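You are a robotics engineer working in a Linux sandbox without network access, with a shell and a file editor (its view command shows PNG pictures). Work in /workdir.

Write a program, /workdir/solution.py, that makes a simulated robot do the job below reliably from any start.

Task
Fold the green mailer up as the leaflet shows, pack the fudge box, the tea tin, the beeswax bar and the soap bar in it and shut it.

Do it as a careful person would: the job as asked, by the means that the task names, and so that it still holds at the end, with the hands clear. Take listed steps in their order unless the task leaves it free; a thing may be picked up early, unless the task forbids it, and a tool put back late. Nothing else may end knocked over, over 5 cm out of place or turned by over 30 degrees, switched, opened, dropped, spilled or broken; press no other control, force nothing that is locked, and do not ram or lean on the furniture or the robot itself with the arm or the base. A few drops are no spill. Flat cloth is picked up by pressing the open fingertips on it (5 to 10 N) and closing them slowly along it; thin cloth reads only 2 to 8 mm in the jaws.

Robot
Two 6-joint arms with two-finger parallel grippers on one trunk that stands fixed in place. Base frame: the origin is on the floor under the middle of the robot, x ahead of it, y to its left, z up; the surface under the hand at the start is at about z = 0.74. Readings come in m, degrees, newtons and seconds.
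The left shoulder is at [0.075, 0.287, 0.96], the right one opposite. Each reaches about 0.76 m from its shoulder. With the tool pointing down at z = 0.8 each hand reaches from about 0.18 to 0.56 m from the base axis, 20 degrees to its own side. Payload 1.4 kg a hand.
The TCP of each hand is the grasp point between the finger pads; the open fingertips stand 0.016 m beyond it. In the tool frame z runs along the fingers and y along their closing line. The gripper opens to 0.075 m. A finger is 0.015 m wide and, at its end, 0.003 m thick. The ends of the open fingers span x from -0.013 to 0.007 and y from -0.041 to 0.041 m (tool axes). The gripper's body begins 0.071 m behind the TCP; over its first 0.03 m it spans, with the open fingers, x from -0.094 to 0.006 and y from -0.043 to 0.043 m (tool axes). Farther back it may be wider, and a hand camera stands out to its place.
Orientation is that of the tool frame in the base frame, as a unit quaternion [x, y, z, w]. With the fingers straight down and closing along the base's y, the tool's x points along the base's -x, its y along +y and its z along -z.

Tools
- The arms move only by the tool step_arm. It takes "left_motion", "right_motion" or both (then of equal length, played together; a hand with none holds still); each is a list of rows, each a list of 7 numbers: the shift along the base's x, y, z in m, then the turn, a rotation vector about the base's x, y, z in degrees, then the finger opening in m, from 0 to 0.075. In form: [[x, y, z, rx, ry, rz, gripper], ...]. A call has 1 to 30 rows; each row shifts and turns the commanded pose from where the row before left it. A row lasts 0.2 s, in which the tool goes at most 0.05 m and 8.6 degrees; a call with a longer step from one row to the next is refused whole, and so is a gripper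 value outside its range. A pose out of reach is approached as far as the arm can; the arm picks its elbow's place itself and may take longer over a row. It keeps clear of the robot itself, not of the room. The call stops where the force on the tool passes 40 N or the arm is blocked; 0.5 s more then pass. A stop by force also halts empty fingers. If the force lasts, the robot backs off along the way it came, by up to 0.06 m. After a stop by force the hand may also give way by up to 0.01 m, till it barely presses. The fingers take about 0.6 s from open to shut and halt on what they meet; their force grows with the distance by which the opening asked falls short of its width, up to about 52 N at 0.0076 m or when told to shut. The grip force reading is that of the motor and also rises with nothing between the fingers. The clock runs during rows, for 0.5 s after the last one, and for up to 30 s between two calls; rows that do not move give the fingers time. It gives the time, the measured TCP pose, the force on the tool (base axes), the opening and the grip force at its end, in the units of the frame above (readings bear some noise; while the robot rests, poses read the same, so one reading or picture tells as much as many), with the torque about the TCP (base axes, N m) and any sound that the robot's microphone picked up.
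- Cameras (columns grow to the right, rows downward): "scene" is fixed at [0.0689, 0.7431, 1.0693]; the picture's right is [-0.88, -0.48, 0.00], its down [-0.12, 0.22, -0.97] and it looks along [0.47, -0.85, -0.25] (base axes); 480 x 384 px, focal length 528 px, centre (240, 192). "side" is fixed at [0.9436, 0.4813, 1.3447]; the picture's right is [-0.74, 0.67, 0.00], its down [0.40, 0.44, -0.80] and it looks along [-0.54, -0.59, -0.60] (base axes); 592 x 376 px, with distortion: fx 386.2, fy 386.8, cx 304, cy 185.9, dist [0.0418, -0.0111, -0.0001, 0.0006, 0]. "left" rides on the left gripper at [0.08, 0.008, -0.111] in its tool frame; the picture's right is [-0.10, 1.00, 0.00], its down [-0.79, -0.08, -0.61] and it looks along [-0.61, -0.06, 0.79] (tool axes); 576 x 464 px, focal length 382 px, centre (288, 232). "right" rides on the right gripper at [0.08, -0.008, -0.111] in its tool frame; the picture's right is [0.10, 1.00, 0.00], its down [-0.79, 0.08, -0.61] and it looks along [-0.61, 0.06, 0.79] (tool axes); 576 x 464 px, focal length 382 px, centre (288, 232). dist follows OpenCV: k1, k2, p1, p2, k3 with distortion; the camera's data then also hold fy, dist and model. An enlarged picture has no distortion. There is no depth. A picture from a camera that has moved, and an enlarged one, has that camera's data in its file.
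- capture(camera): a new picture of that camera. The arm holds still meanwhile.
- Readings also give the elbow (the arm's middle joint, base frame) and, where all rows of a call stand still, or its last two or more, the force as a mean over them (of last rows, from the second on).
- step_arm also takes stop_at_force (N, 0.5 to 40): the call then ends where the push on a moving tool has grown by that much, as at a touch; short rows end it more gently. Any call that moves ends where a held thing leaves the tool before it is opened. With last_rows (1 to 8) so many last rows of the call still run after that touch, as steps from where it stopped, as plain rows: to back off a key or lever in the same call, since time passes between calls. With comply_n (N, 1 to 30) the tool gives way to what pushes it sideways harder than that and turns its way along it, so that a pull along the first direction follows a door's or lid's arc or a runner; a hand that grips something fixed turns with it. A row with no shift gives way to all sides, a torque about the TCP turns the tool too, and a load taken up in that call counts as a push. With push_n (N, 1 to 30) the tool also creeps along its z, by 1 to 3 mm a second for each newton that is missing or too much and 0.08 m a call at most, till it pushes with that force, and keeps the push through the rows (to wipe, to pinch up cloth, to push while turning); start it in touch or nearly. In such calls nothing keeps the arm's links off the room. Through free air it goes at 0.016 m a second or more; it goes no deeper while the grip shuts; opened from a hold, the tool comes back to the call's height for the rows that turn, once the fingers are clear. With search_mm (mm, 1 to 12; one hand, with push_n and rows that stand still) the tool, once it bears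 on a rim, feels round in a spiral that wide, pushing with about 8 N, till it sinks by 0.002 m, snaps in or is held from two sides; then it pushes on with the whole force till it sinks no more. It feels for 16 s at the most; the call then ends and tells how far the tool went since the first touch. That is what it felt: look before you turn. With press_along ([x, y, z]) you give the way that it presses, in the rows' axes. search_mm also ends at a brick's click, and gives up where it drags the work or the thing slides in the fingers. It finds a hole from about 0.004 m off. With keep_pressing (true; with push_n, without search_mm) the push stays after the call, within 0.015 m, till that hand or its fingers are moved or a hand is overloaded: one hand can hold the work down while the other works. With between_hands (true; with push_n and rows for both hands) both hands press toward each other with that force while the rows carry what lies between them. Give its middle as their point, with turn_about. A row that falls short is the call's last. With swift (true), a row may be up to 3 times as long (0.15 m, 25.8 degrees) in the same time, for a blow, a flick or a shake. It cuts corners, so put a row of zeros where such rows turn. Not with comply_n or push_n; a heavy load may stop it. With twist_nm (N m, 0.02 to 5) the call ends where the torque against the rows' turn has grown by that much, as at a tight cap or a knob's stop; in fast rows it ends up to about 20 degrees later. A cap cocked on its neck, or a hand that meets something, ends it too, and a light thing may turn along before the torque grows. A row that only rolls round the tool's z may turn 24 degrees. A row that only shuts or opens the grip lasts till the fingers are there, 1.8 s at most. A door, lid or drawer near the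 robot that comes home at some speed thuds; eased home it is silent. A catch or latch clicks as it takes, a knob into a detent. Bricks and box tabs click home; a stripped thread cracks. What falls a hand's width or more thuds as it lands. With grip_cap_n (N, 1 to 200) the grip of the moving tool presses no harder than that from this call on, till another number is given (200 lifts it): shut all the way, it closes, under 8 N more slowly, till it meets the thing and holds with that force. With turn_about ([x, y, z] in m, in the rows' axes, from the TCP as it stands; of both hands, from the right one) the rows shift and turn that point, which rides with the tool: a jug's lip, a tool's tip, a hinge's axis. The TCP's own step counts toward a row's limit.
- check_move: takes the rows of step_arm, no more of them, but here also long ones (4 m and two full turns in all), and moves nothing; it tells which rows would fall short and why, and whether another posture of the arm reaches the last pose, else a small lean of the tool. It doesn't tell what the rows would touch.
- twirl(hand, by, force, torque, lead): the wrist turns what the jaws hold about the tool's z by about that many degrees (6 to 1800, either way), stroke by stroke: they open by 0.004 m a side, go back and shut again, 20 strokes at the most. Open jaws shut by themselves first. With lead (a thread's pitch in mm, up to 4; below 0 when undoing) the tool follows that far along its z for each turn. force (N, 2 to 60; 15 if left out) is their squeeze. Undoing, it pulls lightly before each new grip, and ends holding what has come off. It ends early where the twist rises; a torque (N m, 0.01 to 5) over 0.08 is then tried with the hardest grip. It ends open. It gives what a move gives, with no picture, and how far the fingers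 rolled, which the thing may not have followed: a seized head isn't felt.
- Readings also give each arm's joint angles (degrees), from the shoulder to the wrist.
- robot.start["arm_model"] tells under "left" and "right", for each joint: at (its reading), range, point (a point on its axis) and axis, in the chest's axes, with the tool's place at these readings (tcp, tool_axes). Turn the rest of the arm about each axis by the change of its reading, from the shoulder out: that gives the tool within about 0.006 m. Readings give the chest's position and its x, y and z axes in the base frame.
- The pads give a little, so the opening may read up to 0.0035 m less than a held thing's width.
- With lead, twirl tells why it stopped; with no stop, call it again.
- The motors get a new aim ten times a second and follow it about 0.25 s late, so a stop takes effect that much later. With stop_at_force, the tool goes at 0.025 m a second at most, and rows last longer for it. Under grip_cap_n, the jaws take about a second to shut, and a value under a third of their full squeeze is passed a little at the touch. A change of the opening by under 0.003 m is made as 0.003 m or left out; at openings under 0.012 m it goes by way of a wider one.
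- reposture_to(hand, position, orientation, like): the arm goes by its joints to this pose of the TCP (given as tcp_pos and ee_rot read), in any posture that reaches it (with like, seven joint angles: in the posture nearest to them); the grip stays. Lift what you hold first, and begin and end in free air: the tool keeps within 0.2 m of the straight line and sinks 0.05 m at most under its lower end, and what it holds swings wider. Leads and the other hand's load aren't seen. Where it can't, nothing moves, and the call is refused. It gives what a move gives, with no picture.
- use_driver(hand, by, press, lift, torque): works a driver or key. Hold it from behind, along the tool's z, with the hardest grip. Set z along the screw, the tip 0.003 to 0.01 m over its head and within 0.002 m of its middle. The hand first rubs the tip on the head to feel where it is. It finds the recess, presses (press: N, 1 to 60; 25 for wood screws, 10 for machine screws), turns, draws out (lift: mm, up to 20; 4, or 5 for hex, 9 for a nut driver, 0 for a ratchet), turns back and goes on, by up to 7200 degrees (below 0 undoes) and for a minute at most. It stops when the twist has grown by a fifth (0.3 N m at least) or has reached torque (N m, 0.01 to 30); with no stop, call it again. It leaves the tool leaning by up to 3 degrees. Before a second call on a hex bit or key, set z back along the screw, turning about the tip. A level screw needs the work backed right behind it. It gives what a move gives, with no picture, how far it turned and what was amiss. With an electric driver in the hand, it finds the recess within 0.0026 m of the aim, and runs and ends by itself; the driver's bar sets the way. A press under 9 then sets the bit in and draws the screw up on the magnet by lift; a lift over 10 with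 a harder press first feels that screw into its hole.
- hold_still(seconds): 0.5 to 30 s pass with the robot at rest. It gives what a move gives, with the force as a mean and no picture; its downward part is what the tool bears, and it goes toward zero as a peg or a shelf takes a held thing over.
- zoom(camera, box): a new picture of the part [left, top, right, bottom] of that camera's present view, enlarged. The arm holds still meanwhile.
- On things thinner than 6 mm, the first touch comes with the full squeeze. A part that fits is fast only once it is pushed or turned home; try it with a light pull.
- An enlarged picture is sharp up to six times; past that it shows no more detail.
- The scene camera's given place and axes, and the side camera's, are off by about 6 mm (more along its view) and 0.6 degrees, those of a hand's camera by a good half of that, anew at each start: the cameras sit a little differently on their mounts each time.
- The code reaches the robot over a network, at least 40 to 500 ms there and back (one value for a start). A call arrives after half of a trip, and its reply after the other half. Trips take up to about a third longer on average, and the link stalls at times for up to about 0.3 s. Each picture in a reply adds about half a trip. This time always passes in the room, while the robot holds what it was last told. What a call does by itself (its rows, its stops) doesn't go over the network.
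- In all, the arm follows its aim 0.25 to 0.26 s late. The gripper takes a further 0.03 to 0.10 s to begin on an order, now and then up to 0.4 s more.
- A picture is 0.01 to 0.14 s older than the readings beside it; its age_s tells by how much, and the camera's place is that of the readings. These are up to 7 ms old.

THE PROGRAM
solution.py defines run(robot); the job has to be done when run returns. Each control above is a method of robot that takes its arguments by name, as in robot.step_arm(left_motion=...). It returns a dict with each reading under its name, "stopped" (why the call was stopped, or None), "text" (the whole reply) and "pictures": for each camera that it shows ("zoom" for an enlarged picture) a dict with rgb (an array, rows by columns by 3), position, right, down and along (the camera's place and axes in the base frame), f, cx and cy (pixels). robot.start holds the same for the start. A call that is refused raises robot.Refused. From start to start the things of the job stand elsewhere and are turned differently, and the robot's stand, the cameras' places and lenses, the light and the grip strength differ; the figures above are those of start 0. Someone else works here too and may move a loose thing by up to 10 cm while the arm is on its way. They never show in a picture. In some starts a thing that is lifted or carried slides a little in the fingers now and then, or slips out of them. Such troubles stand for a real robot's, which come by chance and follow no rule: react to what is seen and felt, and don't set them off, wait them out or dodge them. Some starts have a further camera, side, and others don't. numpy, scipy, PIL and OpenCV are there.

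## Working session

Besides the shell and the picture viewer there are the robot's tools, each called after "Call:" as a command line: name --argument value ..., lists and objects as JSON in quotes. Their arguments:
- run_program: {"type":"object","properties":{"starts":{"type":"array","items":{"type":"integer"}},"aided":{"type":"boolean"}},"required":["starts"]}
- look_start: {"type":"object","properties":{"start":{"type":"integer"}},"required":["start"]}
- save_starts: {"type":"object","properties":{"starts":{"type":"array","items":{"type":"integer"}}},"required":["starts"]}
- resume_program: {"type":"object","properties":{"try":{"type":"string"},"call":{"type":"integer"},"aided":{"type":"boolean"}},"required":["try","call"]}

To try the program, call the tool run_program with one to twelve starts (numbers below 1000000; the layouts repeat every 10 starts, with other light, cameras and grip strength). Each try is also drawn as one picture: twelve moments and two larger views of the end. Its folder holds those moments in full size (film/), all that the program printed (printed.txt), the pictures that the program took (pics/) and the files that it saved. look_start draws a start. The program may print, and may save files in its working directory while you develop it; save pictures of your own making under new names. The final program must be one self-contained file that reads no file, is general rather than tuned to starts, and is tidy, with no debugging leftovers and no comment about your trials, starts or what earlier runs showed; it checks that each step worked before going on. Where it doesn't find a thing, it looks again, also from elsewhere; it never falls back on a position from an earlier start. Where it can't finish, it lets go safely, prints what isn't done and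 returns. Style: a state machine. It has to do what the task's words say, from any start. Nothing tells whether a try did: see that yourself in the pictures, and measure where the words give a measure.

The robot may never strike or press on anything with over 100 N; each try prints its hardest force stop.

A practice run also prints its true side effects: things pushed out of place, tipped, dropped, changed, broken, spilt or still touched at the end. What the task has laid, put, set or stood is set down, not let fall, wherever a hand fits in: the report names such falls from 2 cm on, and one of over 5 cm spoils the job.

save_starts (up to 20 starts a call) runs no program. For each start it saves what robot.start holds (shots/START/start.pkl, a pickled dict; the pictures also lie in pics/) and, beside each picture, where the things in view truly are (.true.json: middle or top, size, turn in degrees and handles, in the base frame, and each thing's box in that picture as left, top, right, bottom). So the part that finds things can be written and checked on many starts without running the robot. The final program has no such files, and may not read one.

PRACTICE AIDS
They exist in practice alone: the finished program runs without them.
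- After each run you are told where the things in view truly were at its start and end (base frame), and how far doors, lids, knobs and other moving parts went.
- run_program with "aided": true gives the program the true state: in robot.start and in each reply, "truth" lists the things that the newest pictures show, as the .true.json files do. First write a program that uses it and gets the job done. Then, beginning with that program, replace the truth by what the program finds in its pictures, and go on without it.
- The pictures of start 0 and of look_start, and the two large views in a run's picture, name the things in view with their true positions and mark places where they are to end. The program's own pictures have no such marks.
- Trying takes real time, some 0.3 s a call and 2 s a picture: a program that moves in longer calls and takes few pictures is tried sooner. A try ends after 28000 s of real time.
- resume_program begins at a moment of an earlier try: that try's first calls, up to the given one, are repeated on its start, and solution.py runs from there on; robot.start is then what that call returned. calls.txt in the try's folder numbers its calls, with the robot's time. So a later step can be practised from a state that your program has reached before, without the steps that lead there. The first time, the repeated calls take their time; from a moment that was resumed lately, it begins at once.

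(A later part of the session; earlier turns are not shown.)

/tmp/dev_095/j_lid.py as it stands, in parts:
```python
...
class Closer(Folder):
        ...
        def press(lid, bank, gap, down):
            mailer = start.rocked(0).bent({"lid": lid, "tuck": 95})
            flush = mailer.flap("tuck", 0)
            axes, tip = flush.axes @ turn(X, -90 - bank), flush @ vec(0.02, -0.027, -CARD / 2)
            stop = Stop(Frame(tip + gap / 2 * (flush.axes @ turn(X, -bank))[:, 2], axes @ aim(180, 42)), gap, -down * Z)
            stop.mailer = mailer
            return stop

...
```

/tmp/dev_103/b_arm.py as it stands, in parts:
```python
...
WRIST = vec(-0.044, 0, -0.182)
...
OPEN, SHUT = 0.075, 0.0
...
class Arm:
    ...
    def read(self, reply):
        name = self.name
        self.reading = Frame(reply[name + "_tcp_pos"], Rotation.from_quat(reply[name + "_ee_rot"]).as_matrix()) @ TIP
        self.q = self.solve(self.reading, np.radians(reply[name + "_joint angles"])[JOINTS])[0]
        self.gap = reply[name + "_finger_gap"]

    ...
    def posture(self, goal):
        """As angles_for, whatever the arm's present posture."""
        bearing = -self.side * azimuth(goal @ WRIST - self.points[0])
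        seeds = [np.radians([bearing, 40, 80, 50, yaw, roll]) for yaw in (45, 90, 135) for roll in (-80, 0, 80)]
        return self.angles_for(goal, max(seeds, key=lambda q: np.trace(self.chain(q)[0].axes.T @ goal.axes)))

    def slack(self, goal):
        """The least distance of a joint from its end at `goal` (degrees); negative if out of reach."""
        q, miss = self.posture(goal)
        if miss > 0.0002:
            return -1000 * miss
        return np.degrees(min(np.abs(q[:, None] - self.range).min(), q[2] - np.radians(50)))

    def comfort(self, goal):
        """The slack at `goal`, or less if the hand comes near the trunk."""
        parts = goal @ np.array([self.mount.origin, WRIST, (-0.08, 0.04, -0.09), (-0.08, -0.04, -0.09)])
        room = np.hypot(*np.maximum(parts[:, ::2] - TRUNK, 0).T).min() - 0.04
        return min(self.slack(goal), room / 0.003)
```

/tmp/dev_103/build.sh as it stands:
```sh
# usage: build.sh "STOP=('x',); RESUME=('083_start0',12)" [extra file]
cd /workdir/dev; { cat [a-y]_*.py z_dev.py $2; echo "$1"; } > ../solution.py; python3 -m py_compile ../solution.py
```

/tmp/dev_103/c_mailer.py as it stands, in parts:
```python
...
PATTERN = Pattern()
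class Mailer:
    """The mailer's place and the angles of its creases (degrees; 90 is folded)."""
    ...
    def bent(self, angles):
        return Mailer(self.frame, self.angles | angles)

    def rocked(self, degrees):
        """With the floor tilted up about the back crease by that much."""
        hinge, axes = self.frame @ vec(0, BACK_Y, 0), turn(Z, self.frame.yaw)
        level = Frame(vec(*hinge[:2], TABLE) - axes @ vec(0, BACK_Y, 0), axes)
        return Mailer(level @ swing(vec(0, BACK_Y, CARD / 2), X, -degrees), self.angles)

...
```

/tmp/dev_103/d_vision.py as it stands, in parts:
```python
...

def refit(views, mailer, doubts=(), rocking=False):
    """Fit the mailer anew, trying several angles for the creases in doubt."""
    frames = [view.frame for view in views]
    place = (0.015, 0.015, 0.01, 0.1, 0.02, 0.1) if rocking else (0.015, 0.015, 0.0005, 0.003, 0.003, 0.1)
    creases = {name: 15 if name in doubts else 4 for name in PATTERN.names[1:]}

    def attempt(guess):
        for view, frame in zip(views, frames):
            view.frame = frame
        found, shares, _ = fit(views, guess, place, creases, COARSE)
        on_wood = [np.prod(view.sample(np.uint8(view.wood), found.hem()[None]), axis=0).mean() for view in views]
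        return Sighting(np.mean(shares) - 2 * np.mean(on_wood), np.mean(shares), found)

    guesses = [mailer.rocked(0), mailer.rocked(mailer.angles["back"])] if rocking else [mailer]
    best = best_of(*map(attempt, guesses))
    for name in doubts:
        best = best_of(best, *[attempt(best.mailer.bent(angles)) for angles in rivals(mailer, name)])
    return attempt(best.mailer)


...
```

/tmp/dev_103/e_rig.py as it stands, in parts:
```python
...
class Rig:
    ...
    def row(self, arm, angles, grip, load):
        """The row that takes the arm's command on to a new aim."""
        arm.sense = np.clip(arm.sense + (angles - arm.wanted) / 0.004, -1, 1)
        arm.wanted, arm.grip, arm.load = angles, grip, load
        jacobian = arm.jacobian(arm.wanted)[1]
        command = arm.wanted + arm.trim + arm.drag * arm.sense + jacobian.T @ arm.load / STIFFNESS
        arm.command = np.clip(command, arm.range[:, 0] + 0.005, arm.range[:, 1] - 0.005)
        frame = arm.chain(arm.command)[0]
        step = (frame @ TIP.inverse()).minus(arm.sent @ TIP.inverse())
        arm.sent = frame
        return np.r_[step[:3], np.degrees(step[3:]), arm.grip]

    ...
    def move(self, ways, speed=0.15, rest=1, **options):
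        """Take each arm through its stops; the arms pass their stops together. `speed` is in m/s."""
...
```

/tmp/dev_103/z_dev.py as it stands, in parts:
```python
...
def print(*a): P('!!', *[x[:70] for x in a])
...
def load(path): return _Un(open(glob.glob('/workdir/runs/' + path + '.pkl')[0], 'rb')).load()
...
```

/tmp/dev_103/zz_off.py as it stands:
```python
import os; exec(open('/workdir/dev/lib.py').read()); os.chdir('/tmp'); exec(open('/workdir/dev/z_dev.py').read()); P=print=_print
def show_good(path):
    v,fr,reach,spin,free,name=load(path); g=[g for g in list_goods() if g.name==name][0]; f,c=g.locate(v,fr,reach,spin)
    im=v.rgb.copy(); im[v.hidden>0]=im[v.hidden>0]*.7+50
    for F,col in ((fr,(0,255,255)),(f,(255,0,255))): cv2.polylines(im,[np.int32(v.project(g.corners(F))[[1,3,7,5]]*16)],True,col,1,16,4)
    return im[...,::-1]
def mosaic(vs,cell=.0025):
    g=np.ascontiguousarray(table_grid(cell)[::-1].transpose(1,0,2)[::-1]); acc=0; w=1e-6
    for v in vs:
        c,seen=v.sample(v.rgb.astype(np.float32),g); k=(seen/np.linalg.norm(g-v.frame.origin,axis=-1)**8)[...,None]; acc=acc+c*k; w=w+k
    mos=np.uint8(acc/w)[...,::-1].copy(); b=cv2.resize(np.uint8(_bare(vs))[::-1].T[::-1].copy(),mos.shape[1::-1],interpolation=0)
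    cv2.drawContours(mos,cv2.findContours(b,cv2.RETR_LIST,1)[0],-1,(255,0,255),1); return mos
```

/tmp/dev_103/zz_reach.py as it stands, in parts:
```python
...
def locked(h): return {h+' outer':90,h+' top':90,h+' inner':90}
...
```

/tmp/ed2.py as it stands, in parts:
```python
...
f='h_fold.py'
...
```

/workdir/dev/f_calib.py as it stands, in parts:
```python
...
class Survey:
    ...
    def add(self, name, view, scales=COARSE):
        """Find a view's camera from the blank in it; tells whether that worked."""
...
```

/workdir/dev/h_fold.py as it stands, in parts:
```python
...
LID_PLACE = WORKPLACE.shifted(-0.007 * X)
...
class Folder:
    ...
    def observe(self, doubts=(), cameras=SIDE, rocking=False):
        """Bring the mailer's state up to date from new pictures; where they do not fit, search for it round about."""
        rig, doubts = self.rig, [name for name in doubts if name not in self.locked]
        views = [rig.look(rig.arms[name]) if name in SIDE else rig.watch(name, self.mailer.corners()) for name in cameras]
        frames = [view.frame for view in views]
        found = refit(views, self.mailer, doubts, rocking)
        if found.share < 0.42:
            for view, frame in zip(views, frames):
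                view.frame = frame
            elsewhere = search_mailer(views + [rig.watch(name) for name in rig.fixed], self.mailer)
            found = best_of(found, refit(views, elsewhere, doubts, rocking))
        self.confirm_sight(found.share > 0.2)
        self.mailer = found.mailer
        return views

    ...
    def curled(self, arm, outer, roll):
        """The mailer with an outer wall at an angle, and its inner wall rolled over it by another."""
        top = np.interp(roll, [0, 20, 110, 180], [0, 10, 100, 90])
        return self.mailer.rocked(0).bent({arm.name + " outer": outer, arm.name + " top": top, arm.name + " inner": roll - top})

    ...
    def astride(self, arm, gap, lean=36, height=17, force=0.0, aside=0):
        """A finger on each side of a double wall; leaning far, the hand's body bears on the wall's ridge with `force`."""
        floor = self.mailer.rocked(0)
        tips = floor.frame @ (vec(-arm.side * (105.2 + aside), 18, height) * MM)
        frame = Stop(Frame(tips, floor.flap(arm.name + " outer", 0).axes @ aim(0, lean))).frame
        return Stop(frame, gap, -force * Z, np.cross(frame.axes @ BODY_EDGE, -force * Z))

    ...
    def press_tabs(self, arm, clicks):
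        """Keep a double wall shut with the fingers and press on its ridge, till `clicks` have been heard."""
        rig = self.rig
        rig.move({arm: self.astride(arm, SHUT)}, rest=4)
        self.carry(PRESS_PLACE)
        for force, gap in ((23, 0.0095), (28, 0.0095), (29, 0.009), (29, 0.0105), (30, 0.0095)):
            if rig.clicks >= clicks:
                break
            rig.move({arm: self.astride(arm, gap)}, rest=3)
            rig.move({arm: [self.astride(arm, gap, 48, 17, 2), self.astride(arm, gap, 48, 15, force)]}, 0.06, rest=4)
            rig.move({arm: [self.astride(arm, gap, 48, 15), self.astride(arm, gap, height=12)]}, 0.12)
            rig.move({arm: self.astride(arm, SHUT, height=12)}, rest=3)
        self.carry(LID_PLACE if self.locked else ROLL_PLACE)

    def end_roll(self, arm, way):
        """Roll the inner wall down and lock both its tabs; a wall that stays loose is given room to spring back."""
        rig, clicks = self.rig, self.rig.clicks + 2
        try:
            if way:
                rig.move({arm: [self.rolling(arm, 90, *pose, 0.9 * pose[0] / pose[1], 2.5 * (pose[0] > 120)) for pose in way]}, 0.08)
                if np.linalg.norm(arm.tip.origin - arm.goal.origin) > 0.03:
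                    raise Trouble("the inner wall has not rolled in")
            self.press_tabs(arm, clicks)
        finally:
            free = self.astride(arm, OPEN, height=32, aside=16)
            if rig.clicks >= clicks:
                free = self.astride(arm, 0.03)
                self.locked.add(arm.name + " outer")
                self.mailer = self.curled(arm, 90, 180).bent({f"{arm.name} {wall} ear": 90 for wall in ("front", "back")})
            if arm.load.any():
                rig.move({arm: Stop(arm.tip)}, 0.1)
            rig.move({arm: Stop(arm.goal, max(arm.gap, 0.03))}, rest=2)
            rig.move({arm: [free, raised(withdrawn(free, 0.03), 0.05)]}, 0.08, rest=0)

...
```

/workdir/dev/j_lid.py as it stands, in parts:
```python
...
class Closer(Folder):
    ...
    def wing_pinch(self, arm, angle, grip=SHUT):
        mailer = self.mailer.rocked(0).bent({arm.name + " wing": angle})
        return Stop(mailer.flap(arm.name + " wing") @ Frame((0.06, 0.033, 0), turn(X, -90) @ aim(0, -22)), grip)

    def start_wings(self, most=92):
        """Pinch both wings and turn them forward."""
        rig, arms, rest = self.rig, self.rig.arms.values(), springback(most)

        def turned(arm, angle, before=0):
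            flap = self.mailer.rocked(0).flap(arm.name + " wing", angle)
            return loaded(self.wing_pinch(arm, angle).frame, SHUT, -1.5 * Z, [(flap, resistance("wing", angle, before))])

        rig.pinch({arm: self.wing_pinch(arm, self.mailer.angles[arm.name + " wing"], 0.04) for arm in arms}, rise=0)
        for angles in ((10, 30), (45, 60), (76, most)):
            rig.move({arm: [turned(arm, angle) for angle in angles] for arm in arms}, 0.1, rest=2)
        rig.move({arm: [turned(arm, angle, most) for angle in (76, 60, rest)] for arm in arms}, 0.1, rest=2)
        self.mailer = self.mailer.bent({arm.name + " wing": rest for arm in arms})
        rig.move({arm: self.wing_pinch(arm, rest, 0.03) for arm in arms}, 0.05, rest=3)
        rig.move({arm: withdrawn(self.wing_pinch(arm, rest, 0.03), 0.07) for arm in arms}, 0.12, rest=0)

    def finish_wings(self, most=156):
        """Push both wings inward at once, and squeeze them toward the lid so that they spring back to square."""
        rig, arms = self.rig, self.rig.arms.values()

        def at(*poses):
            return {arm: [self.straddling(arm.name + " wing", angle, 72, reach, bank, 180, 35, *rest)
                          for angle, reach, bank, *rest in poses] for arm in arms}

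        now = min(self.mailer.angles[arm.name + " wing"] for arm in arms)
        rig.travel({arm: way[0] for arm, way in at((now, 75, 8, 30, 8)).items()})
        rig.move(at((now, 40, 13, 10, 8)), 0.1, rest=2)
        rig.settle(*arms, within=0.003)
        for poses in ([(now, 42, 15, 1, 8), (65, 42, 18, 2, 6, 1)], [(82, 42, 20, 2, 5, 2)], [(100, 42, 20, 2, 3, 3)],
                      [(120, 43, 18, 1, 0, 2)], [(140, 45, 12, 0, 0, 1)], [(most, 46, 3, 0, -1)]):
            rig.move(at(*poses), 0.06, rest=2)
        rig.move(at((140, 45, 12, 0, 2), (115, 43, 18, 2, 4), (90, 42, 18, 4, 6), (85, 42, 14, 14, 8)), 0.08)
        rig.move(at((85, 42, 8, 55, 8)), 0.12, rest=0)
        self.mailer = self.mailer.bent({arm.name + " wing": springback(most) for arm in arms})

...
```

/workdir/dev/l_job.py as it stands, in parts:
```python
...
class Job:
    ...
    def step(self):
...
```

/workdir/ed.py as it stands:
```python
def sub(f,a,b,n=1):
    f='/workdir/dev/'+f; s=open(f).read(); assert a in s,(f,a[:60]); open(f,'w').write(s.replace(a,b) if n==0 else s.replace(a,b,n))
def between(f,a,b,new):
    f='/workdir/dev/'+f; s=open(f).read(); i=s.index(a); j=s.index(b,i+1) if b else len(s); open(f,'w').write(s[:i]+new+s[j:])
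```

```bash
cd /workdir; f(){ sed 's/ [LR]\(fE\|bE\)=[0-9]*//g; s/ front=[0-9]*//; s/ back=[0-9]*//; s/; l .*|/|/'; }; ./lv 104_start78 310 331 260 | f | cut -c1-170; ./lv 104_start70 383 398 260 | f | cut -c1-170; ./lv 104_start72 429 444 260 | f | cut -c1-170;  grep -n "^ROLL" -A3 dev/h_fold.py
```

```text
 [310] .begin_roll travel r | 391 -9 742 -88.0
 [311] .begin_roll r [202.9 17.2 56.1] m[0 1 1] r0 g0.0 F2/46 | 391 -9 742 -88.0 Router=37
 [312] .begin_roll r [93.7 16.9 72. ] m[0 1 2] r0 g59.8 P[-1 0 -1] F8/0 | 392 -9 741 -87.0 Rtop=31 Rinner=34 Router=90 Rwing=-4
 [313] .roll_side l [-106.3 22.6 43.3] m[-1 1 1] r1 g2.1 P[0 -1 -5] F8/59 | 392 -9 741 -87.0 Rtop=32 Rinner=34 Router=90
 [314] .end_roll r [96.5 20.3 13.9] m[-2 4 3] r1 g30.2 P[2 -1 -3] F6/3 | 392 -8 741 -87.0 Router=89 Rinner=104 Rtop=56
 [315] .press_tabs r [106.4 17.7 13.6] m[1 0 -3] r2 g8.3 F5/60 | 391 -7 742 -88.0 Router=90 Rinner=120 Rtop=60
 [316] .carry l [-100.4 41.2 44.1] m[-3 -3 2] r0 g2.1 P[0 2 -8] F10/60 ; r [113.4 33. 13.4] m[1 -5 -4] r2 g8.3 F5/60 | 407 -14 743 -88.0 t1 Router=90 Rinner=120 Rtop=60
 [317] .press_tabs r [105.9 16.2 14.7] m[1 -2 -2] r1 g9.6 F4/5 | 409 -14 742 -88.0 Router=90 Rinner=120 Rtop=59
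 [318] heard: click, click
 [318] .press_tabs r [102.3 22.9 19.6] m[-3 5 5] r1 g9.6 P[0 0 -24] F26/6 | 409 -14 741 -88.0 Router=90 Rinner=100 Rtop=80
 [319] .press_tabs r [104.7 23.2 18.8] m[-1 5 7] r1 g9.6 F7/5 | 409 -14 741 -88.0 Router=90 Rinner=100 Rtop=80
 [320] .press_tabs r [104.6 23.1 18.8] m[-1 5 7] r2 g8.8 F10/60 | 409 -14 742 -88.0 Router=90 Rinner=100 Rtop=80
 [321] .carry l [-108.5 3.8 44.5] m[-3 6 2] r1 g2.1 P[0 -1 -5] F5/60 ; r [102.5 3.5 18.8] m[-3 9 7] r2 g8.6 F3/60 | 392 -11 741 -89.0 Router=90 Rinner=100 Rtop=80
 [322] .end_roll r [102.7 24.4 16.8] m[-3 6 5] r1 g29.6 F3/0 | 392 -11 742 -89.0 Router=90 Rinner=101 Rtop=79
 [323] .end_roll r [104.8 1.8 92.5] m[0 1 1] r0 g29.6 F3/0 | 392 -11 742 -89.0 Rtop=79 Rinner=101 Router=90
 [324] .roll_side l [-117.1 26.3 44.1] m[-2 3 2] r1 g2.1 P[1 0 -6] F4/60 | 391 -13 742 -88.0 Rtop=79 Rinner=101 Router=90
 [325] .release l [-115.9 23.2 42.8] m[-1 0 1] r1 g2.1 F3/60 | 391 -15 742 -88.0 Rtop=79 Rinner=101 Router=90
 [326] .release l [-115.7 23.2 42.9] m[-1 0 1] r1 g29.9 F3/0 | 391 -15 741 -88.0 Rtop=79 Rinner=101 Router=90
 [327] .release l [-119.3 -4.7 103.3] m[1 -2 0] r1 g29.9 F2/0 | 391 -15 741 -88.0 Rtop=79 Rinner=101 Router=90
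 [328] .stand_back travel lr | 391 -15 741 -88.0 Rtop=79 Router=90 Rinner=101
 see 392 1 -87 t0 err [1 16] 1 sh 0.56 Router=91 Rtop=91(79) Rinner=91(101)
== roll_sides @330
 [331] .raise_side travel l | 391 -15 741 -88.0 Rtop=79 Router=90
 [383] .begin_roll r [204. 14.7 53.5] m[1 -1 -2] r0 g0.0 F3/35 | 387 3 742 -87.0 Router=37
 [384] .begin_roll r [97.1 16.3 70.9] m[3 0 0] r1 g59.8 P[-3 1 -3] F7/0 | 387 3 741 -87.0 Rtop=19 Rinner=47 Router=90 Rwing=-5
 [385] .roll_side l [-106.5 21.4 41.7] m[-1 -1 0] r1 g2.1 P[0 0 -5] F8/52 | 387 3 741 -87.0 Rtop=20 Rinner=47 Router=90
 [386] .end_roll r [96.4 11.2 12.7] m[-3 -5 2] r1 g31.5 P[1 3 -7] F9/1 | 387 3 741 -87.0 Router=90 Rinner=126 Rtop=30
 [387] .press_tabs r [107.2 7.6 11.9] m[2 -10 -5] r2 g8.4 F5/52 | 386 3 742 -88.0 Router=90 Rinner=123 Rtop=57
 [388] JUMP green mailer 27 0
 [388] .carry l [-97.4 48.5 41.7] m[-1 -1 0] r1 g2.1 P[0 0 -5] F9/52 ; r [116.5 33.4 10.5] m[3 -11 -6] r2 g8.4 F4/52 | 412 -5 742 -88.0 Router=90 Rinner=122 Rtop=58
 [389] .press_tabs r [108.2 10.4 12.7] m[3 -8 -4] r2 g10.3 F4/6 | 414 -6 742 -87.0 Router=90 Rinner=122 Rtop=57
 [390] stopped in row 13 (right hand): the held thing left the tool (reset) [0.4, 0.9, 0.9] [-0.3, 0.0, 3.1]
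 [391] heard: click, click
 [391] .press_tabs r [103. 21. 17.6] m[-2 3 3] r1 g9.9 P[0 -1 -23] F30/5 | 416 -5 741 -87.0 Router=90 Rinner=101 Rtop=80
 [392] .press_tabs r [106.1 21. 15.5] m[1 3 4] r1 g9.9 F8/5 | 416 -4 741 -87.0 Router=90 Rinner=96 Rtop=84
 [393] .press_tabs r [106.2 21.2 15.6] m[1 3 4] r1 g8.8 F8/52 | 416 -4 741 -87.0 Router=90 Rinner=97 Rtop=84
 [394] JUMP green mailer 21 0
 [394] .carry l [-107.8 1.7 41.8] m[-3 4 0] r0 g2.1 P[0 -1 -3] F5/52 ; r [104.6 -1.2 15.6] m[-1 5 4] r1 g8.6 F3/52 | 395 -3 741 -87.0 Router=90 Rinner=97 Rtop=84
 [395] .end_roll r [108.2 16.3 11.7] m[3 -2 0] r1 g29.6 F1/0 | 395 -3 741 -87.0 Router=90 Rinner=97 Rtop=82
 [396] .end_roll r [111.1 -9.2 81.1] m[6 -10 -10] r2 g29.6 F4/0 | 395 -3 742 -87.0 Rtop=82 Rinner=97 Router=90
 [397] .roll_side l [-116.2 22.3 41.9] m[-1 -1 0] r1 g2.1 P[1 0 -6] F4/52 | 393 -6 742 -86.0 Rtop=82 Rinner=97 Router=90
 [398] .release l [-116.3 19.3 40.5] m[-1 -4 -2] r1 g2.1 F1/52 | 392 -8 742 -86.0 Rtop=82 Rinner=97 Router=90
 [429] .begin_roll r [203.9 16.1 53.2] m[0 0 0] r0 g0.0 F3/39 | 385 3 742 -89.0 Router=36
 [430] .begin_roll r [96.3 22.5 76.3] m[3 6 6] r2 g59.8 P[-3 1 -4] F4/1 | 385 4 741 -89.0 Rtop=18 Rinner=42 Router=90 Rwing=-5
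 [431] .roll_side l [-103.4 25.4 45.6] m[2 3 3] r1 g2.0 P[1 0 -6] F9/52 | 385 4 741 -89.0 Rtop=18 Rinner=42 Router=90
 [432] .end_roll r [95.6 25.1 27.5] m[-3 9 17] r2 g33.5 P[-1 6 -14] F21/14 | 389 3 741 -87.0 Rinner=119 Router=90 Rtop=31
 [433] .press_tabs r [107.2 22. 25.1] m[2 4 8] r2 g8.5 F5/51 | 389 4 742 -87.0 Rinner=124 Router=90 Rtop=55
 [434] JUMP green mailer 26 -2
 [434] .carry l [-99.9 55.3 45. ] m[-2 3 3] r2 g2.0 P[1 0 -6] F9/51 ; r [111.7 45.7 24.2] m[-1 2 7] r2 g8.2 F9/51 | 415 1 742 -89.0 Router=90 Rinner=122 Rtop=57
 [435] .press_tabs r [103.8 21.2 22.8] m[-1 3 6] r1 g10.1 F7/8 | 415 1 742 -89.0 Router=90 Rinner=122 Rtop=56
 [436] stopped in row 10 (right hand): the held thing left the tool (reset) [0.3, 0.7, 0.3] [0.8, 0.1, 0.5]
 [437] heard: click, click
 [437] .press_tabs r [101.3 25.4 20.6] m[-4 8 6] r2 g9.6 P[-1 -1 -23] F33/5 | 416 2 741 -89.0 Router=90 Rinner=101 Rtop=80
 [438] .press_tabs r [102.5 24.2 17.7] m[-3 6 6] r2 g9.5 F6/5 | 416 2 741 -89.0 Router=90 Rinner=90 Rtop=90
 [439] .press_tabs r [102.7 24.3 17.7] m[-2 6 6] r2 g8.7 F7/51 | 416 2 742 -89.0 Router=90 Rinner=90 Rtop=90
 [440] JUMP green mailer 19 0
 [440] .carry l [-106.3 6.5 46.3] m[-1 8 4] r1 g2.0 P[0 0 -5] F7/51 ; r [104.2 5.4 18.2] m[-1 11 6] r2 g8.7 F6/52 | 397 0 741 -89.0 Router=90 Rinner=90 Rtop=90
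 [441] .end_roll r [106. 20.8 13.2] m[1 3 1] r1 g29.6 F2/0 | 397 0 742 -89.0 Router=90 Rinner=91 Rtop=89
 [442] .end_roll r [106.8 -5.4 80.1] m[2 -6 -11] r2 g29.6 F3/0 | 397 0 742 -89.0 Rtop=89 Rinner=91 Router=90
 [443] .roll_side l [-112.9 28.1 45.9] m[2 5 4] r1 g2.0 P[1 0 -7] F5/51 | 396 -2 742 -88.0 Rtop=89 Rinner=91 Router=90
 [444] .release l [-113.2 25.7 44.8] m[2 3 3] r0 g2.0 F2/51 | 395 -4 742 -88.0 Rtop=89 Rinner=91 Router=90
9:ROLL_PLACE = WORKPLACE.shifted(0.006 * X)
10-PRESS_PLACE = WORKPLACE.shifted(0.03 * X)     # where a hand that leans far keeps clear of the trunk
11-LOOKOUTS = [(0.33, 0.27, 70), (0.36, 0.3, 55), (0.31, 0.24, 45)]    # x, y and heading
12-
--
53:ROLL = [(85, 36, 30, 2), (100, 31, 22, 2), (112, 29, 16, 2), (125, 34, 12, 1), (138, 42, 8, 1), (152, 51, 5, 0), (162, 56, 3, 0)]
54:ROLL_AGAIN = [(105, 18, 25, 2), (122, 24, 14, 1), (138, 32, 8, 1), (152, 44, 5, 0), (162, 56, 3, 0)]
55-
56-
57-def slope(flap):
```

```bash
cd /workdir; f(){ sed 's/ [LR]\(top\|fE\|bE\|outer\|inner\)=[0-9]*//g; s/ front=[0-9]*//; s/ back=[0-9]*//'; }; ./lv 104_start72 483 500 200 | f | cut -c1-150; ./lv 104_start70 594 612 260 | f | cut -c1-190;  ./lv 104_start78 412 420 200 | f | cut -c1-150; for s in 70 72 77 78; do grep 'squeeze_tuck r\|shut_lid r' runs/104_start$s/log.txt | sed 's/  */ /g' | grep -o 'P\[[-0-9 ]*\]\|tuck=[0-9]*\| lid=[0-9]*' | tr '\n' ' '; echo; done
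```

```text
 [485] .stand_back travel lr | 387 -3 741 -91.0
 [486] .pinch travel r | 387 -3 741 -91.0
 [487] .pinch r [68.3 -37.7 88.6] m[-6 13 10] r3 g39.9 F3/0 | 387 -2 742 -91.0 t1
 [489] the right forearm leant on something, up to 6 N
 [490] the right forearm leant on something, up to 7 N
 [491] the right forearm leant on something, up to 9 N
 [492] the right forearm leant on something, up to 10 N
!! pack: something is in the way of a hand
== pack @492
 [493] the right forearm leant on something, up to 10 N
 [493] .back_off r [65.9 -34.6 86.6] m[-8 16 8] r4 g39.9 F4/0 | 387 -1 743 -91.0 t1
 [494] the right forearm leant on something, up to 5 N
 [494] .back_off r [65.8 -34.8 86.5] m[-8 16 8] r4 g47.8 F3/0 | 387 -1 743 -91.0 t1
 [495] the right forearm leant on something, up to 5 N
 [495] .back_off r [94.5 -43. 121.9] m[-1 -1 -1] r1 g47.8 F3/0 | 388 -2 741 -91.0
 [496] .back_off r [96.2 -43.9 200.5] m[1 -2 -3] r1 g47.8 F4/0 | 388 -2 741 -91.0
 [498] .stand_back travel lr | 388 -2 741 -91.0
 see 387 -1 -91 t0 err [-1 1] 0 sh 0.65(90)(89)(88)
 [597] .finish_wings travel lr | 381 -3 741 -92.0 Rwing=45 Lwing=47
 [598] .finish_wings l [-129.5 62.2 138.4] m[1 0 2] r1 g30.0 F5/0 ; r [128.5 63.4 134.8] m[-2 1 -2] r1 g30.0 F4/0 | 381 -3 741 -92.0 Rwing=45 Lwing=47
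 [600] .finish_wings l [-112.2 54.9 140.4] m[-1 2 4] r0 g46.2 P[2 -1 -1] F3/0 ; r [111.6 53.9 137.4] m[1 1 1] r0 g46.2 P[-1 -1 0] F3/0 | 381 -3 741 -92.0 Rwing=65 Lwing=56 lid=3
 [601] JUMP green mailer 31 4
 [601] .finish_wings l [-96.9 49.7 140. ] m[1 0 3] r0 g51.0 P[2 0 0] F5/0 ; r [97.2 49.8 137.3] m[-1 0 0] r0 g51.0 P[-1 0 0] F4/0 | 351 3 741 -88.0 Rwing=55 Lwing=47 lid=3 tuck=50
 [602] .finish_wings l [-80.3 49.2 137.9] m[5 0 1] r1 g51.0 P[1 0 0] F5/0 ; r [80.4 51.6 139.2] m[-4 3 2] r1 g51.0 P[-1 0 0] F5/0 | 342 10 741 -90.0 Rwing=46 Lwing=47 lid=3 tuck=50
 [603] .finish_wings l [-69.8 52.3 139.2] m[2 3 2] r1 g42.0 P[1 0 0] F6/0 ; r [68. 54.2 142.2] m[-3 5 5] r2 g42.0 P[0 -1 0] F4/0 | 342 10 741 -90.0 Rwing=46 Lwing=47 tuck=50
 [604] .finish_wings l [-61.9 56.5 137.1] m[-2 3 0] r1 g32.1 P[1 0 0] F5/0 ; r [59.4 56.7 140.4] m[-1 4 4] r1 g32.5 P[0 0 0] F4/0 | 342 10 741 -90.0 Rwing=46 Lwing=47 tuck=50
 [605] .finish_wings l [-57.5 58.8 137.2] m[-2 1 0] r1 g20.8 F4/0 ; r [56. 58.7 139.4] m[1 1 3] r1 g20.6 F6/0 | 342 10 741 -90.0 Rwing=46 Lwing=47 tuck=50
 [606] .finish_wings l [-111.9 50.6 133.8] m[-2 -1 -3] r0 g52.3 F6/0 ; r [109.2 51.4 135.9] m[-1 -1 -1] r0 g52.1 F6/0 | 340 8 741 -91.0 Lwing=47 Rwing=46 lid=2 tuck=49
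 [607] .finish_wings l [-153.6 53.9 136.4] m[0 0 0] r1 g46.2 F4/0 ; r [153.5 52.8 139.2] m[0 -1 2] r1 g46.0 F2/0 | 340 8 741 -91.0 Lwing=47 Rwing=46
 [609] .stand_back travel lr | 340 8 741 -91.0 Lwing=47 Rwing=46 tuck=49
 see 339 13 -91 t0 err [-1 5] -0 sh 0.57 tuck=48(90)(90)(90)(89)(91) Lwing=46(82) Rwing=44
== finish_wings @611
 [612] .stand_back travel lr | 340 8 741 -91.0 Lwing=47 Rwing=46 tuck=49
 [412] .pinch r [77.2 -53. 79.5] m[3 2 0] r0 g39.8 F2/0 | 388 -26 741 -90.0
 [414] .pinch r [54. -61.4 38.9] m[-1 -1 0] r0 g39.8 F4/0 | 388 -26 741 -90.0
 [415] .pinch r [50.1 -53.5 43.8] m[-5 7 5] r2 g3.1 F7/60 | 405 -25 744 -91.0 t2
 [416] .square_up r [52.4 -45.5 44.3] m[-3 15 5] r4 g2.3 F5/60 | 396 -15 745 -91.0 t3
 [417] .release r [52.4 -45.5 44.3] m[-3 15 5] r4 g2.3 F5/60 | 396 -15 745 -91.0 t3
 [418] right hand out of reach, approached as far as the arm can: row 1 (row 1: the arm can't take that pose from this posture; short by 0.0 m and 3.0
!! pack: the arm stopped short: out of reach
== pack @418
 [419] .back_off r [50.2 -57.6 45.9] m[-3 -14 1] r1 g30.4 F4/0 | 396 -15 741 -91.0
 [420] .back_off r [49.3 -57.7 46.5] m[-3 -14 2] r1 g38.2 F4/0 | 396 -15 741 -91.0
tuck=49 P[ 0 -1 -1] tuck=52 P[ 0 -1 -4] tuck=71 P[ 0 -1 -6] tuck=90 P[ 0 -1 -7] tuck=112 P[ 0 0 -6] tuck=121 P[ 0 0 -6] tuck=126 P[ 0 -1 -3] tuck=127  lid=6 P[-1 0 -5] tuck=125  lid=23 P[ -5 2 -10] tuck=134  lid=30 P[ 0 0 -4] tuck=130  lid=53 P[ 1 0 -1] tuck=128  lid=64 P[ 3 -2 0] tuck=127  lid=72 P[ 0 0 -2] tuck=97  lid=82 
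tuck=50 P[-1 0 -2] tuck=54 P[-1 -1 -3] tuck=76 P[-1 -1 -6] tuck=93 P[ 0 -1 -7] tuck=112 P[ 0 0 -7] tuck=122 P[ 0 0 -5] tuck=131 P[ 0 -1 -1] tuck=133  lid=6 P[ 0 -1 -3] tuck=132  lid=23 P[-4 -1 -7] tuck=139  lid=29 P[-1 0 -4] tuck=135  lid=51 P[ 0 0 -2] tuck=133  lid=63 P[ 1 -1 -1] tuck=133  lid=71 P[ 0 0 -2] tuck=96  lid=83 
tuck=50 P[ 0 -1 0] tuck=55 P[ 0 -1 -3] tuck=75 P[-1 0 -6] tuck=93 P[-1 -1 -7] tuck=109 P[ 0 0 -6] tuck=123 P[ 0 0 -5] tuck=128 P[ 1 0 -2] tuck=131  lid=6 P[ 0 -1 -3] tuck=130  lid=23 P[-2 -1 -6] tuck=138  lid=29 P[-1 0 -4] tuck=136  lid=48 P[ 1 -1 -2] tuck=135  lid=61 P[ 1 -2 -1] tuck=134  lid=69 P[ 1 0 -1] tuck=96  lid=82 
tuck=50 P[ 0 -1 -1] tuck=58 P[ 0 0 -3] tuck=83 P[ 0 0 -4] tuck=102 P[-1 0 -6] tuck=102 P[-1 0 -7] tuck=110 P[-1 -1 -8] tuck=121 P[ 0 0 -3] tuck=126  lid=8 P[-1 0 -5] tuck=124  lid=26 P[-3 2 -7] tuck=123  lid=48 P[-2 2 -4] tuck=122  lid=59 P[ 4 -3 2] tuck=119  lid=71 P[ 4 -4 3] tuck=119  lid=77 P[2 0 0] tuck=94  lid=86 
```

```bash
cd /workdir; for r in 103_start64 103_start65 104_start70 104_start72 104_start77 104_start78; do echo $r $(grep 'finish_wings l' runs/$r/log.txt | tail -3 | grep -o '[LR]wing=[0-9]*\|g[0-9][0-9]\.[0-9]' | tr '\n' ' '); done; grep 'shut_lid r' runs/104_start7[07]/log.txt | sed 's/  */ /g; s/.*log.txt://' | cut -c1-200 | sed -n '2,4p;9,11p'; cat > /tmp/a.py <<'E'
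exec(open('/workdir/dev/zz_off.py').read())
np.set_printoptions(precision=0,suppress=True,linewidth=200)
for r in ('104_start70/c_578','103_start66/c_672'):
    j,T=load(r); f=j.folder; f.mailer=Mailer(LID_PLACE,f.mailer.angles)
    for a in (92,100,106,112):
        print(a,[(round(arm.comfort(fr)), round(arm.slack(fr)), np.degrees(arm.posture(fr)[0]), fr@WRIST*1000, fr@arm.mount.origin*1000) for arm in j.rig.arms.values() for fr in [f.wing_pinch(arm,a).frame]][0])
E
python3 /tmp/a.py | sed 's/array//g'; grep -n "^def fit" -A12 dev/d_vision.py; grep -n '"lid"\|wing"\|wing\b' dev/c_mailer.py | head; sed -n 13,52p dev/h_fold.py | grep -n "def resistance" -A10
```

```text
103_start64 g20.7 g20.8 Lwing=157 Rwing=155 g52.4 g52.1 Lwing=84 Rwing=83 g47.0 g46.1 Lwing=84 Rwing=83
103_start65 g20.5 g19.0 Rwing=157 Lwing=158 g52.1 g51.7 Lwing=86 Rwing=82 g46.5 g45.8 Lwing=83 Rwing=82
104_start70 g20.2 g21.0 Rwing=158 Lwing=156 g51.7 g52.3 Rwing=83 Lwing=82 g47.0 g46.2 Rwing=83 Lwing=82
104_start72 g19.8 g19.8 Rwing=158 Lwing=157 g51.5 g52.0 Rwing=82 Lwing=82 g48.5 g46.0 Rwing=82 Lwing=82
104_start77 g20.5 g20.5 Rwing=156 Lwing=157 g51.7 g51.8 Lwing=83 Rwing=82 g45.5 g47.2 Lwing=83 Rwing=82
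104_start78 g20.3 g20.5 Lwing=158 Rwing=153 g51.7 g52.0 Lwing=86 Rwing=83 g45.8 g46.0 Lwing=86 Rwing=83
 [673] .shut_lid r [ 20.1 5.2 160.6] m[0 7 7] r2 g32.1 P[-1 0 -5] F5/2 | 359 -6 741 -90.0 tuck=125 lid=23 Rwing=83 Rtop=82 Lwing=80 back=91 Rinner=97 Router=90 front=89 RbE=90
 [674] .shut_lid r [ 18.4 -6.7 147.9] m[-2 21 23] r6 g32.3 P[ -5 2 -10] F6/3 | 358 -5 741 -90.0 tuck=134 lid=30 Rwing=85 Rtop=82 Lwing=84 front=89 Rinner=97 back=91 Router=90 RfE=90
 [675] .shut_lid r [ 17.5 -31.9 116.4] m[-3 3 5] r1 g32.3 P[ 0 0 -4] F6/3 | 358 -5 741 -90.0 tuck=130 lid=53 Rwing=88 front=89 Rtop=82 RfE=90 Rinner=97 Router=90 Lwing=88 back=91
 [697] .shut_lid r [ 20.2 7.5 157.9] m[0 8 4] r2 g31.9 P[ 0 -1 -3] F6/3 | 378 -13 741 -92.0 tuck=130 lid=23 Rwing=82 Rtop=86 Lwing=81 back=91 Rinner=94 Router=90 RbE=90 front=90
 [698] .shut_lid r [ 18.1 -4.4 145.5] m[-2 23 20] r6 g32.0 P[-2 -1 -6] F6/4 | 376 -12 741 -92.0 tuck=138 lid=29 Rwing=84 Rtop=86 Lwing=83 Rinner=94 front=90 back=91 Router=90 RfE=90
 [699] .shut_lid r [ 18. -25.3 121.8] m[-2 9 10] r3 g32.0 P[-1 0 -4] F6/3 | 376 -12 741 -92.0 tuck=136 lid=48 Rwing=88 Rtop=86 front=90 Rinner=94 RfE=90 Router=90 back=91 Lwing=88
92 (19, 32, ([ 46.,  12., 143., -33., 131.,  27.]), ([260.,  91., 978.]), ([260.,  99., 842.]))
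100 (20, 38, ([ 49.,  15., 137., -22., 140.,  37.]), ([262.,  65., 978.]), ([261.,  74., 841.]))
106 (21, 32, ([ 50.,  18., 130., -10., 146.,  46.]), ([267.,  46., 978.]), ([265.,  55., 841.]))
112 (23, 28, ([ 51.,  22., 122.,   4., 150.,  57.]), ([273.,  28., 977.]), ([270.,  36., 841.]))
92 (18, 25, ([ 54.,   9., 150., -46., 142.,  26.]), ([247.,  91., 966.]), ([256.,  99., 831.]))
100 (19, 28, ([ 57.,  12., 142., -32., 150.,  37.]), ([250.,  65., 966.]), ([258.,  74., 832.]))
106 (20, 23, ([ 58.,  15., 135., -18., 155.,  49.]), ([254.,  46., 966.]), ([261.,  55., 832.]))
112 (19, 19, ([ 59.,  19., 126.,  -0., 159.,  63.]), ([261.,  28., 967.]), ([267.,  37., 832.]))
124:def fit(views, mailer, place=(1e-6,) * 6, creases=None, scales=FINE):
125-    """Adjust the mailer and the views' cameras, each within its spread, till the edges agree.
126-
127-    Returns the mailer, the share of edges explained in each view, and the information matrix.
128-    """
129-    first, frames, names = mailer, [v.frame for v in views], PATTERN.names
130-    own = 6 + len(names)
131-    spread = np.r_[place, np.radians([(creases or {}).get(n, 1e-4) for n in names]), *[v.spread for v in views]]
132-    for scale in scales:
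133-        information, shares = np.zeros((len(spread),) * 2), []
134-        pull = -np.r_[mailer.frame.minus(first.frame), np.radians([mailer.angles[n] - first.angles[n] for n in names]),
135-                      *[v.frame.minus(f) for v, f in zip(views, frames)]] / spread ** 2
136-        for i, view in enumerate(views):
10:CREASE_STIFFNESS = {"front": 1.0, "back": 1.0, "lid": 0.6, "tuck": 0.65, "ear": 0.27, "side": 0.65, "wing": 0.25}
34:        ("lid", "back", (0, 129.7), (0, 1), mirrored([(97.2, 129.7), (97.2, 259.3)])),
35:        ("tuck", "lid", (0, 259.3), (0, 1), mirrored(
38:    wing = [(97.2, 131.4), (104, 132.5), (112, 136.5), (120, 142.3), (128, 150.5), (135, 159.5),
47:                ("wing", "lid", (97.2, 129.7), wing)):
75:            following = np.roll(loop, -1, 0)
76:            winding = np.sign(np.sum(loop[:, 0] * following[:, 1] - loop[:, 1] * following[:, 0]))
77:            for a, b in zip(loop, following):
113:        return Mailer(level @ swing(vec(0, BACK_Y, CARD / 2), X, -degrees), self.angles)
123:            frames.append(frames[PATTERN.parent[k]] @ swing(PATTERN.crease[k], PATTERN.axis[k], self.angles[name]))
```

```bash
cd /workdir; cp -r dev /tmp/dev_104; cat > /tmp/e.py <<'E'
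from ed import *
between('j_lid.py','    def start_wings(self','        rig, arms, rest =','''    def start_wings(self, most=106):
        """Pinch both wings and turn them forward; the last part one at a time, since the hands would meet."""
''')
between('j_lid.py','        for angles in ((10, 30), (45, 60), (76, most)):','        self.mailer = self.mailer.bent({arm.name + " wing": rest','''        for angles in ((10, 30), (45, 60), (74,)):
            rig.move({arm: [turned(arm, angle) for angle in angles] for arm in arms}, 0.1, rest=2)
        for arm in arms:
            rig.move({arm: [turned(arm, angle) for angle in (90, most)]}, 0.1, rest=2)
            rig.move({arm: [turned(arm, angle, most) for angle in (90, 74)]}, 0.1)
        rig.move({arm: turned(arm, rest, most) for arm in arms}, 0.1, rest=2)
''')
sub('j_lid.py','def finish_wings(self, most=156)','def finish_wings(self, most=162)')
sub('j_lid.py','[(now, 42, 15, 1, 8), (65, 42, 18, 2, 6, 1)]','[(now, 42, 15, 1, 8), (max(now, 68), 42, 18, 2, 6, 1)]')
sub('j_lid.py','[(140, 45, 12, 0, 0, 1)], [(most','[(142, 45, 12, 0, 0, 1)], [(most')
sub('e_rig.py','np.degrees(step[3:]), arm.grip]','np.degrees(step[3:]), min(arm.grip, OPEN)]')
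sub('h_fold.py','''                self.locked.add(arm.name + " outer")
                self.mailer = self.curled(arm, 90, 180).bent({f"{arm.name} {wall} ear": 90 for wall in ("front", "back")})
''','''                self.locked |= {"front", "back"} | {f"{arm.name} {part}" for part in ("front ear", "back ear", "outer", "top", "inner")}
                self.mailer = self.mailer.rocked(0).bent(dict.fromkeys(self.locked, 90))
''')
sub('h_fold.py','''        rig, doubts = self.rig, [name for name in doubts if name not in self.locked]
''','''        rig, doubts = self.rig, [name for name in doubts if name not in self.locked]
''')
sub('h_fold.py','refit(views, self.mailer, doubts, rocking)','refit(views, self.mailer, doubts, rocking, self.locked)')
sub('h_fold.py','refit(views, elsewhere, doubts, rocking)','refit(views, elsewhere, doubts, rocking, self.locked)')
sub('d_vision.py','def refit(views, mailer, doubts=(), rocking=False):\n    """Fit the mailer anew, trying several angles for the creases in doubt."""','def refit(views, mailer, doubts, rocking, locked):\n    """Fit the mailer anew, trying several angles for the creases in doubt; locked creases stay as they are."""')
sub('d_vision.py','for name in PATTERN.names[1:]}','for name in PATTERN.names[1:] if name not in locked}')
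sub('h_fold.py','''till `clicks` have been heard."""''','''till `clicks` have been heard.

        The first side's ridge is stiffer, and is level only after a harder press.
        """''')
sub('h_fold.py','''            if rig.clicks >= clicks:
                break
            rig.move({arm: self.astride(arm, gap)}, rest=3)''','''            if rig.clicks >= clicks and (self.locked or force > 28):
                break
            rig.move({arm: self.astride(arm, gap)}, rest=3)''')
E
python3 /tmp/e.py; grep -n "refit(" dev/[a-y]_*.py | cut -c1-140; grep -n "def resistance" -A8 dev/*.py | cut -d- -f3-; sed -n 76,84p dev/z_dev.py | cut -c1-200; cd dev; sh build.sh "STOP=(); RESUME=None; TRIES=3"; cd ..; cat > /tmp/a.py <<'E'
exec(open('/workdir/dev/zz_off.py').read())
import glob
print(glob.glob('/workdir/runs/104_start72/*.pkl')[:0], sorted(x.split('/')[-1] for x in glob.glob('/workdir/runs/104_start72/*.pkl') if '/c_' not in x)[:12])
E
python3 /tmp/a.py; rm -f log.txt
```

```text
dev/d_vision.py:168:def refit(views, mailer, doubts, rocking, locked):
dev/h_fold.py:85:        found = refit(views, self.mailer, doubts, rocking, self.locked)
dev/h_fold.py:90:            found = best_of(found, refit(views, elsewhere, doubts, rocking, self.locked))
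dev/c_mailer.py:18:def resistance(kind, angle, most=0):
    """The moment that holds a crease at `angle` when it has been bent to `most` before."""
    return CREASE_STIFFNESS[kind] * np.radians(max(angle - springback(max(angle, most)), 0))


def mirrored(half):
    return half + [(-x, y) for x, y in half[::-1] if x]


    P(' see', *np.round(m.frame.origin[:2]*1000).astype(int), f'{m.frame.yaw:.0f} t{np.degrees(np.arccos(m.frame.axes[2,2])):.0f} {err} sh {sh:.2f}', ' '.join(f"{short(k)}={v:.0f}" + (f"({A[k]:.0f})" 
    dump((views, mailer, a, k, A), f'v_{spy.n}')
    for i, v in enumerate(views): overlay(v, m, f'o_{spy.n}_{i}')
    return res
def good_err(g, f):
    t = SPY[0].T.get(g.name)
    if f is None: return f'{g.name[:4]} none'
    return f"{g.name[:4]} {np.round(f.origin[:2]*1000).astype(int)} {f.yaw:.0f}" + (f" e{np.round((f.origin[:2]-t['centre'][:2])*1000).astype(int)} {(f.yaw-t['yaw']+90)%180-90:.0f}" if t else '')
_bare = bare_table
[] ['g_101.pkl', 'g_104.pkl', 'g_524.pkl', 'g_562.pkl', 'g_57.pkl', 'g_581.pkl', 'g_605.pkl', 'g_75.pkl', 'g_96.pkl', 'scan_54.pkl', 'v_239.pkl', 'v_248.pkl']
```

```bash
cd /workdir; ls; ls dev; wc -l dev/*.py; cat dev/build.sh; tail -5 solution.py
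```

```text
__pycache__
dev
dry
ed.py
lb
lg
lg2
log
lv
lw
mont.py
pics
runs
shots
solution.py
start0
a_math.py
b_arm.py
build.sh
c_mailer.py
cand.pkl
d_vision.py
e_rig.py
f_calib.py
g_place.py
h_fold.py
i_goods.py
j_lid.py
k_pack.py
l_job.py
lib.py
log.txt
old
z_dev.py
zz_check.py
zz_dry.py
zz_off.py
zz_reach.py
zzz_wrap.py
   101 dev/a_math.py
   195 dev/b_arm.py
   168 dev/c_mailer.py
   261 dev/d_vision.py
   212 dev/e_rig.py
   119 dev/f_calib.py
    98 dev/g_place.py
   501 dev/h_fold.py
   144 dev/i_goods.py
   144 dev/j_lid.py
   259 dev/k_pack.py
   233 dev/l_job.py
     3 dev/lib.py
   136 dev/z_dev.py
    84 dev/zz_check.py
    32 dev/zz_dry.py
    12 dev/zz_off.py
    52 dev/zz_reach.py
     4 dev/zzz_wrap.py
  2758 total
# usage: build.sh "STOP=('x',); RESUME=('083_start0',12)" [extra file]
cd /workdir/dev; { cat [a-y]_*.py z_dev.py $2; echo "$1"; } > ../solution.py; python3 -m py_compile ../solution.py
            if 'patch' in globals(): patch(job)
        else: spy = Spy(robot); job = Job(spy)
        spy.job = job; job.run()
    except Exception: P('CRASH', " < ".join(l.strip().split(', line ')[-1] for l in traceback.format_exc().split("\n") if l.strip().startswith("File"))[-300:]); P(traceback.format_exc().split("\n")[-2][:200])
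STOP=(); RESUME=None; TRIES=3
```

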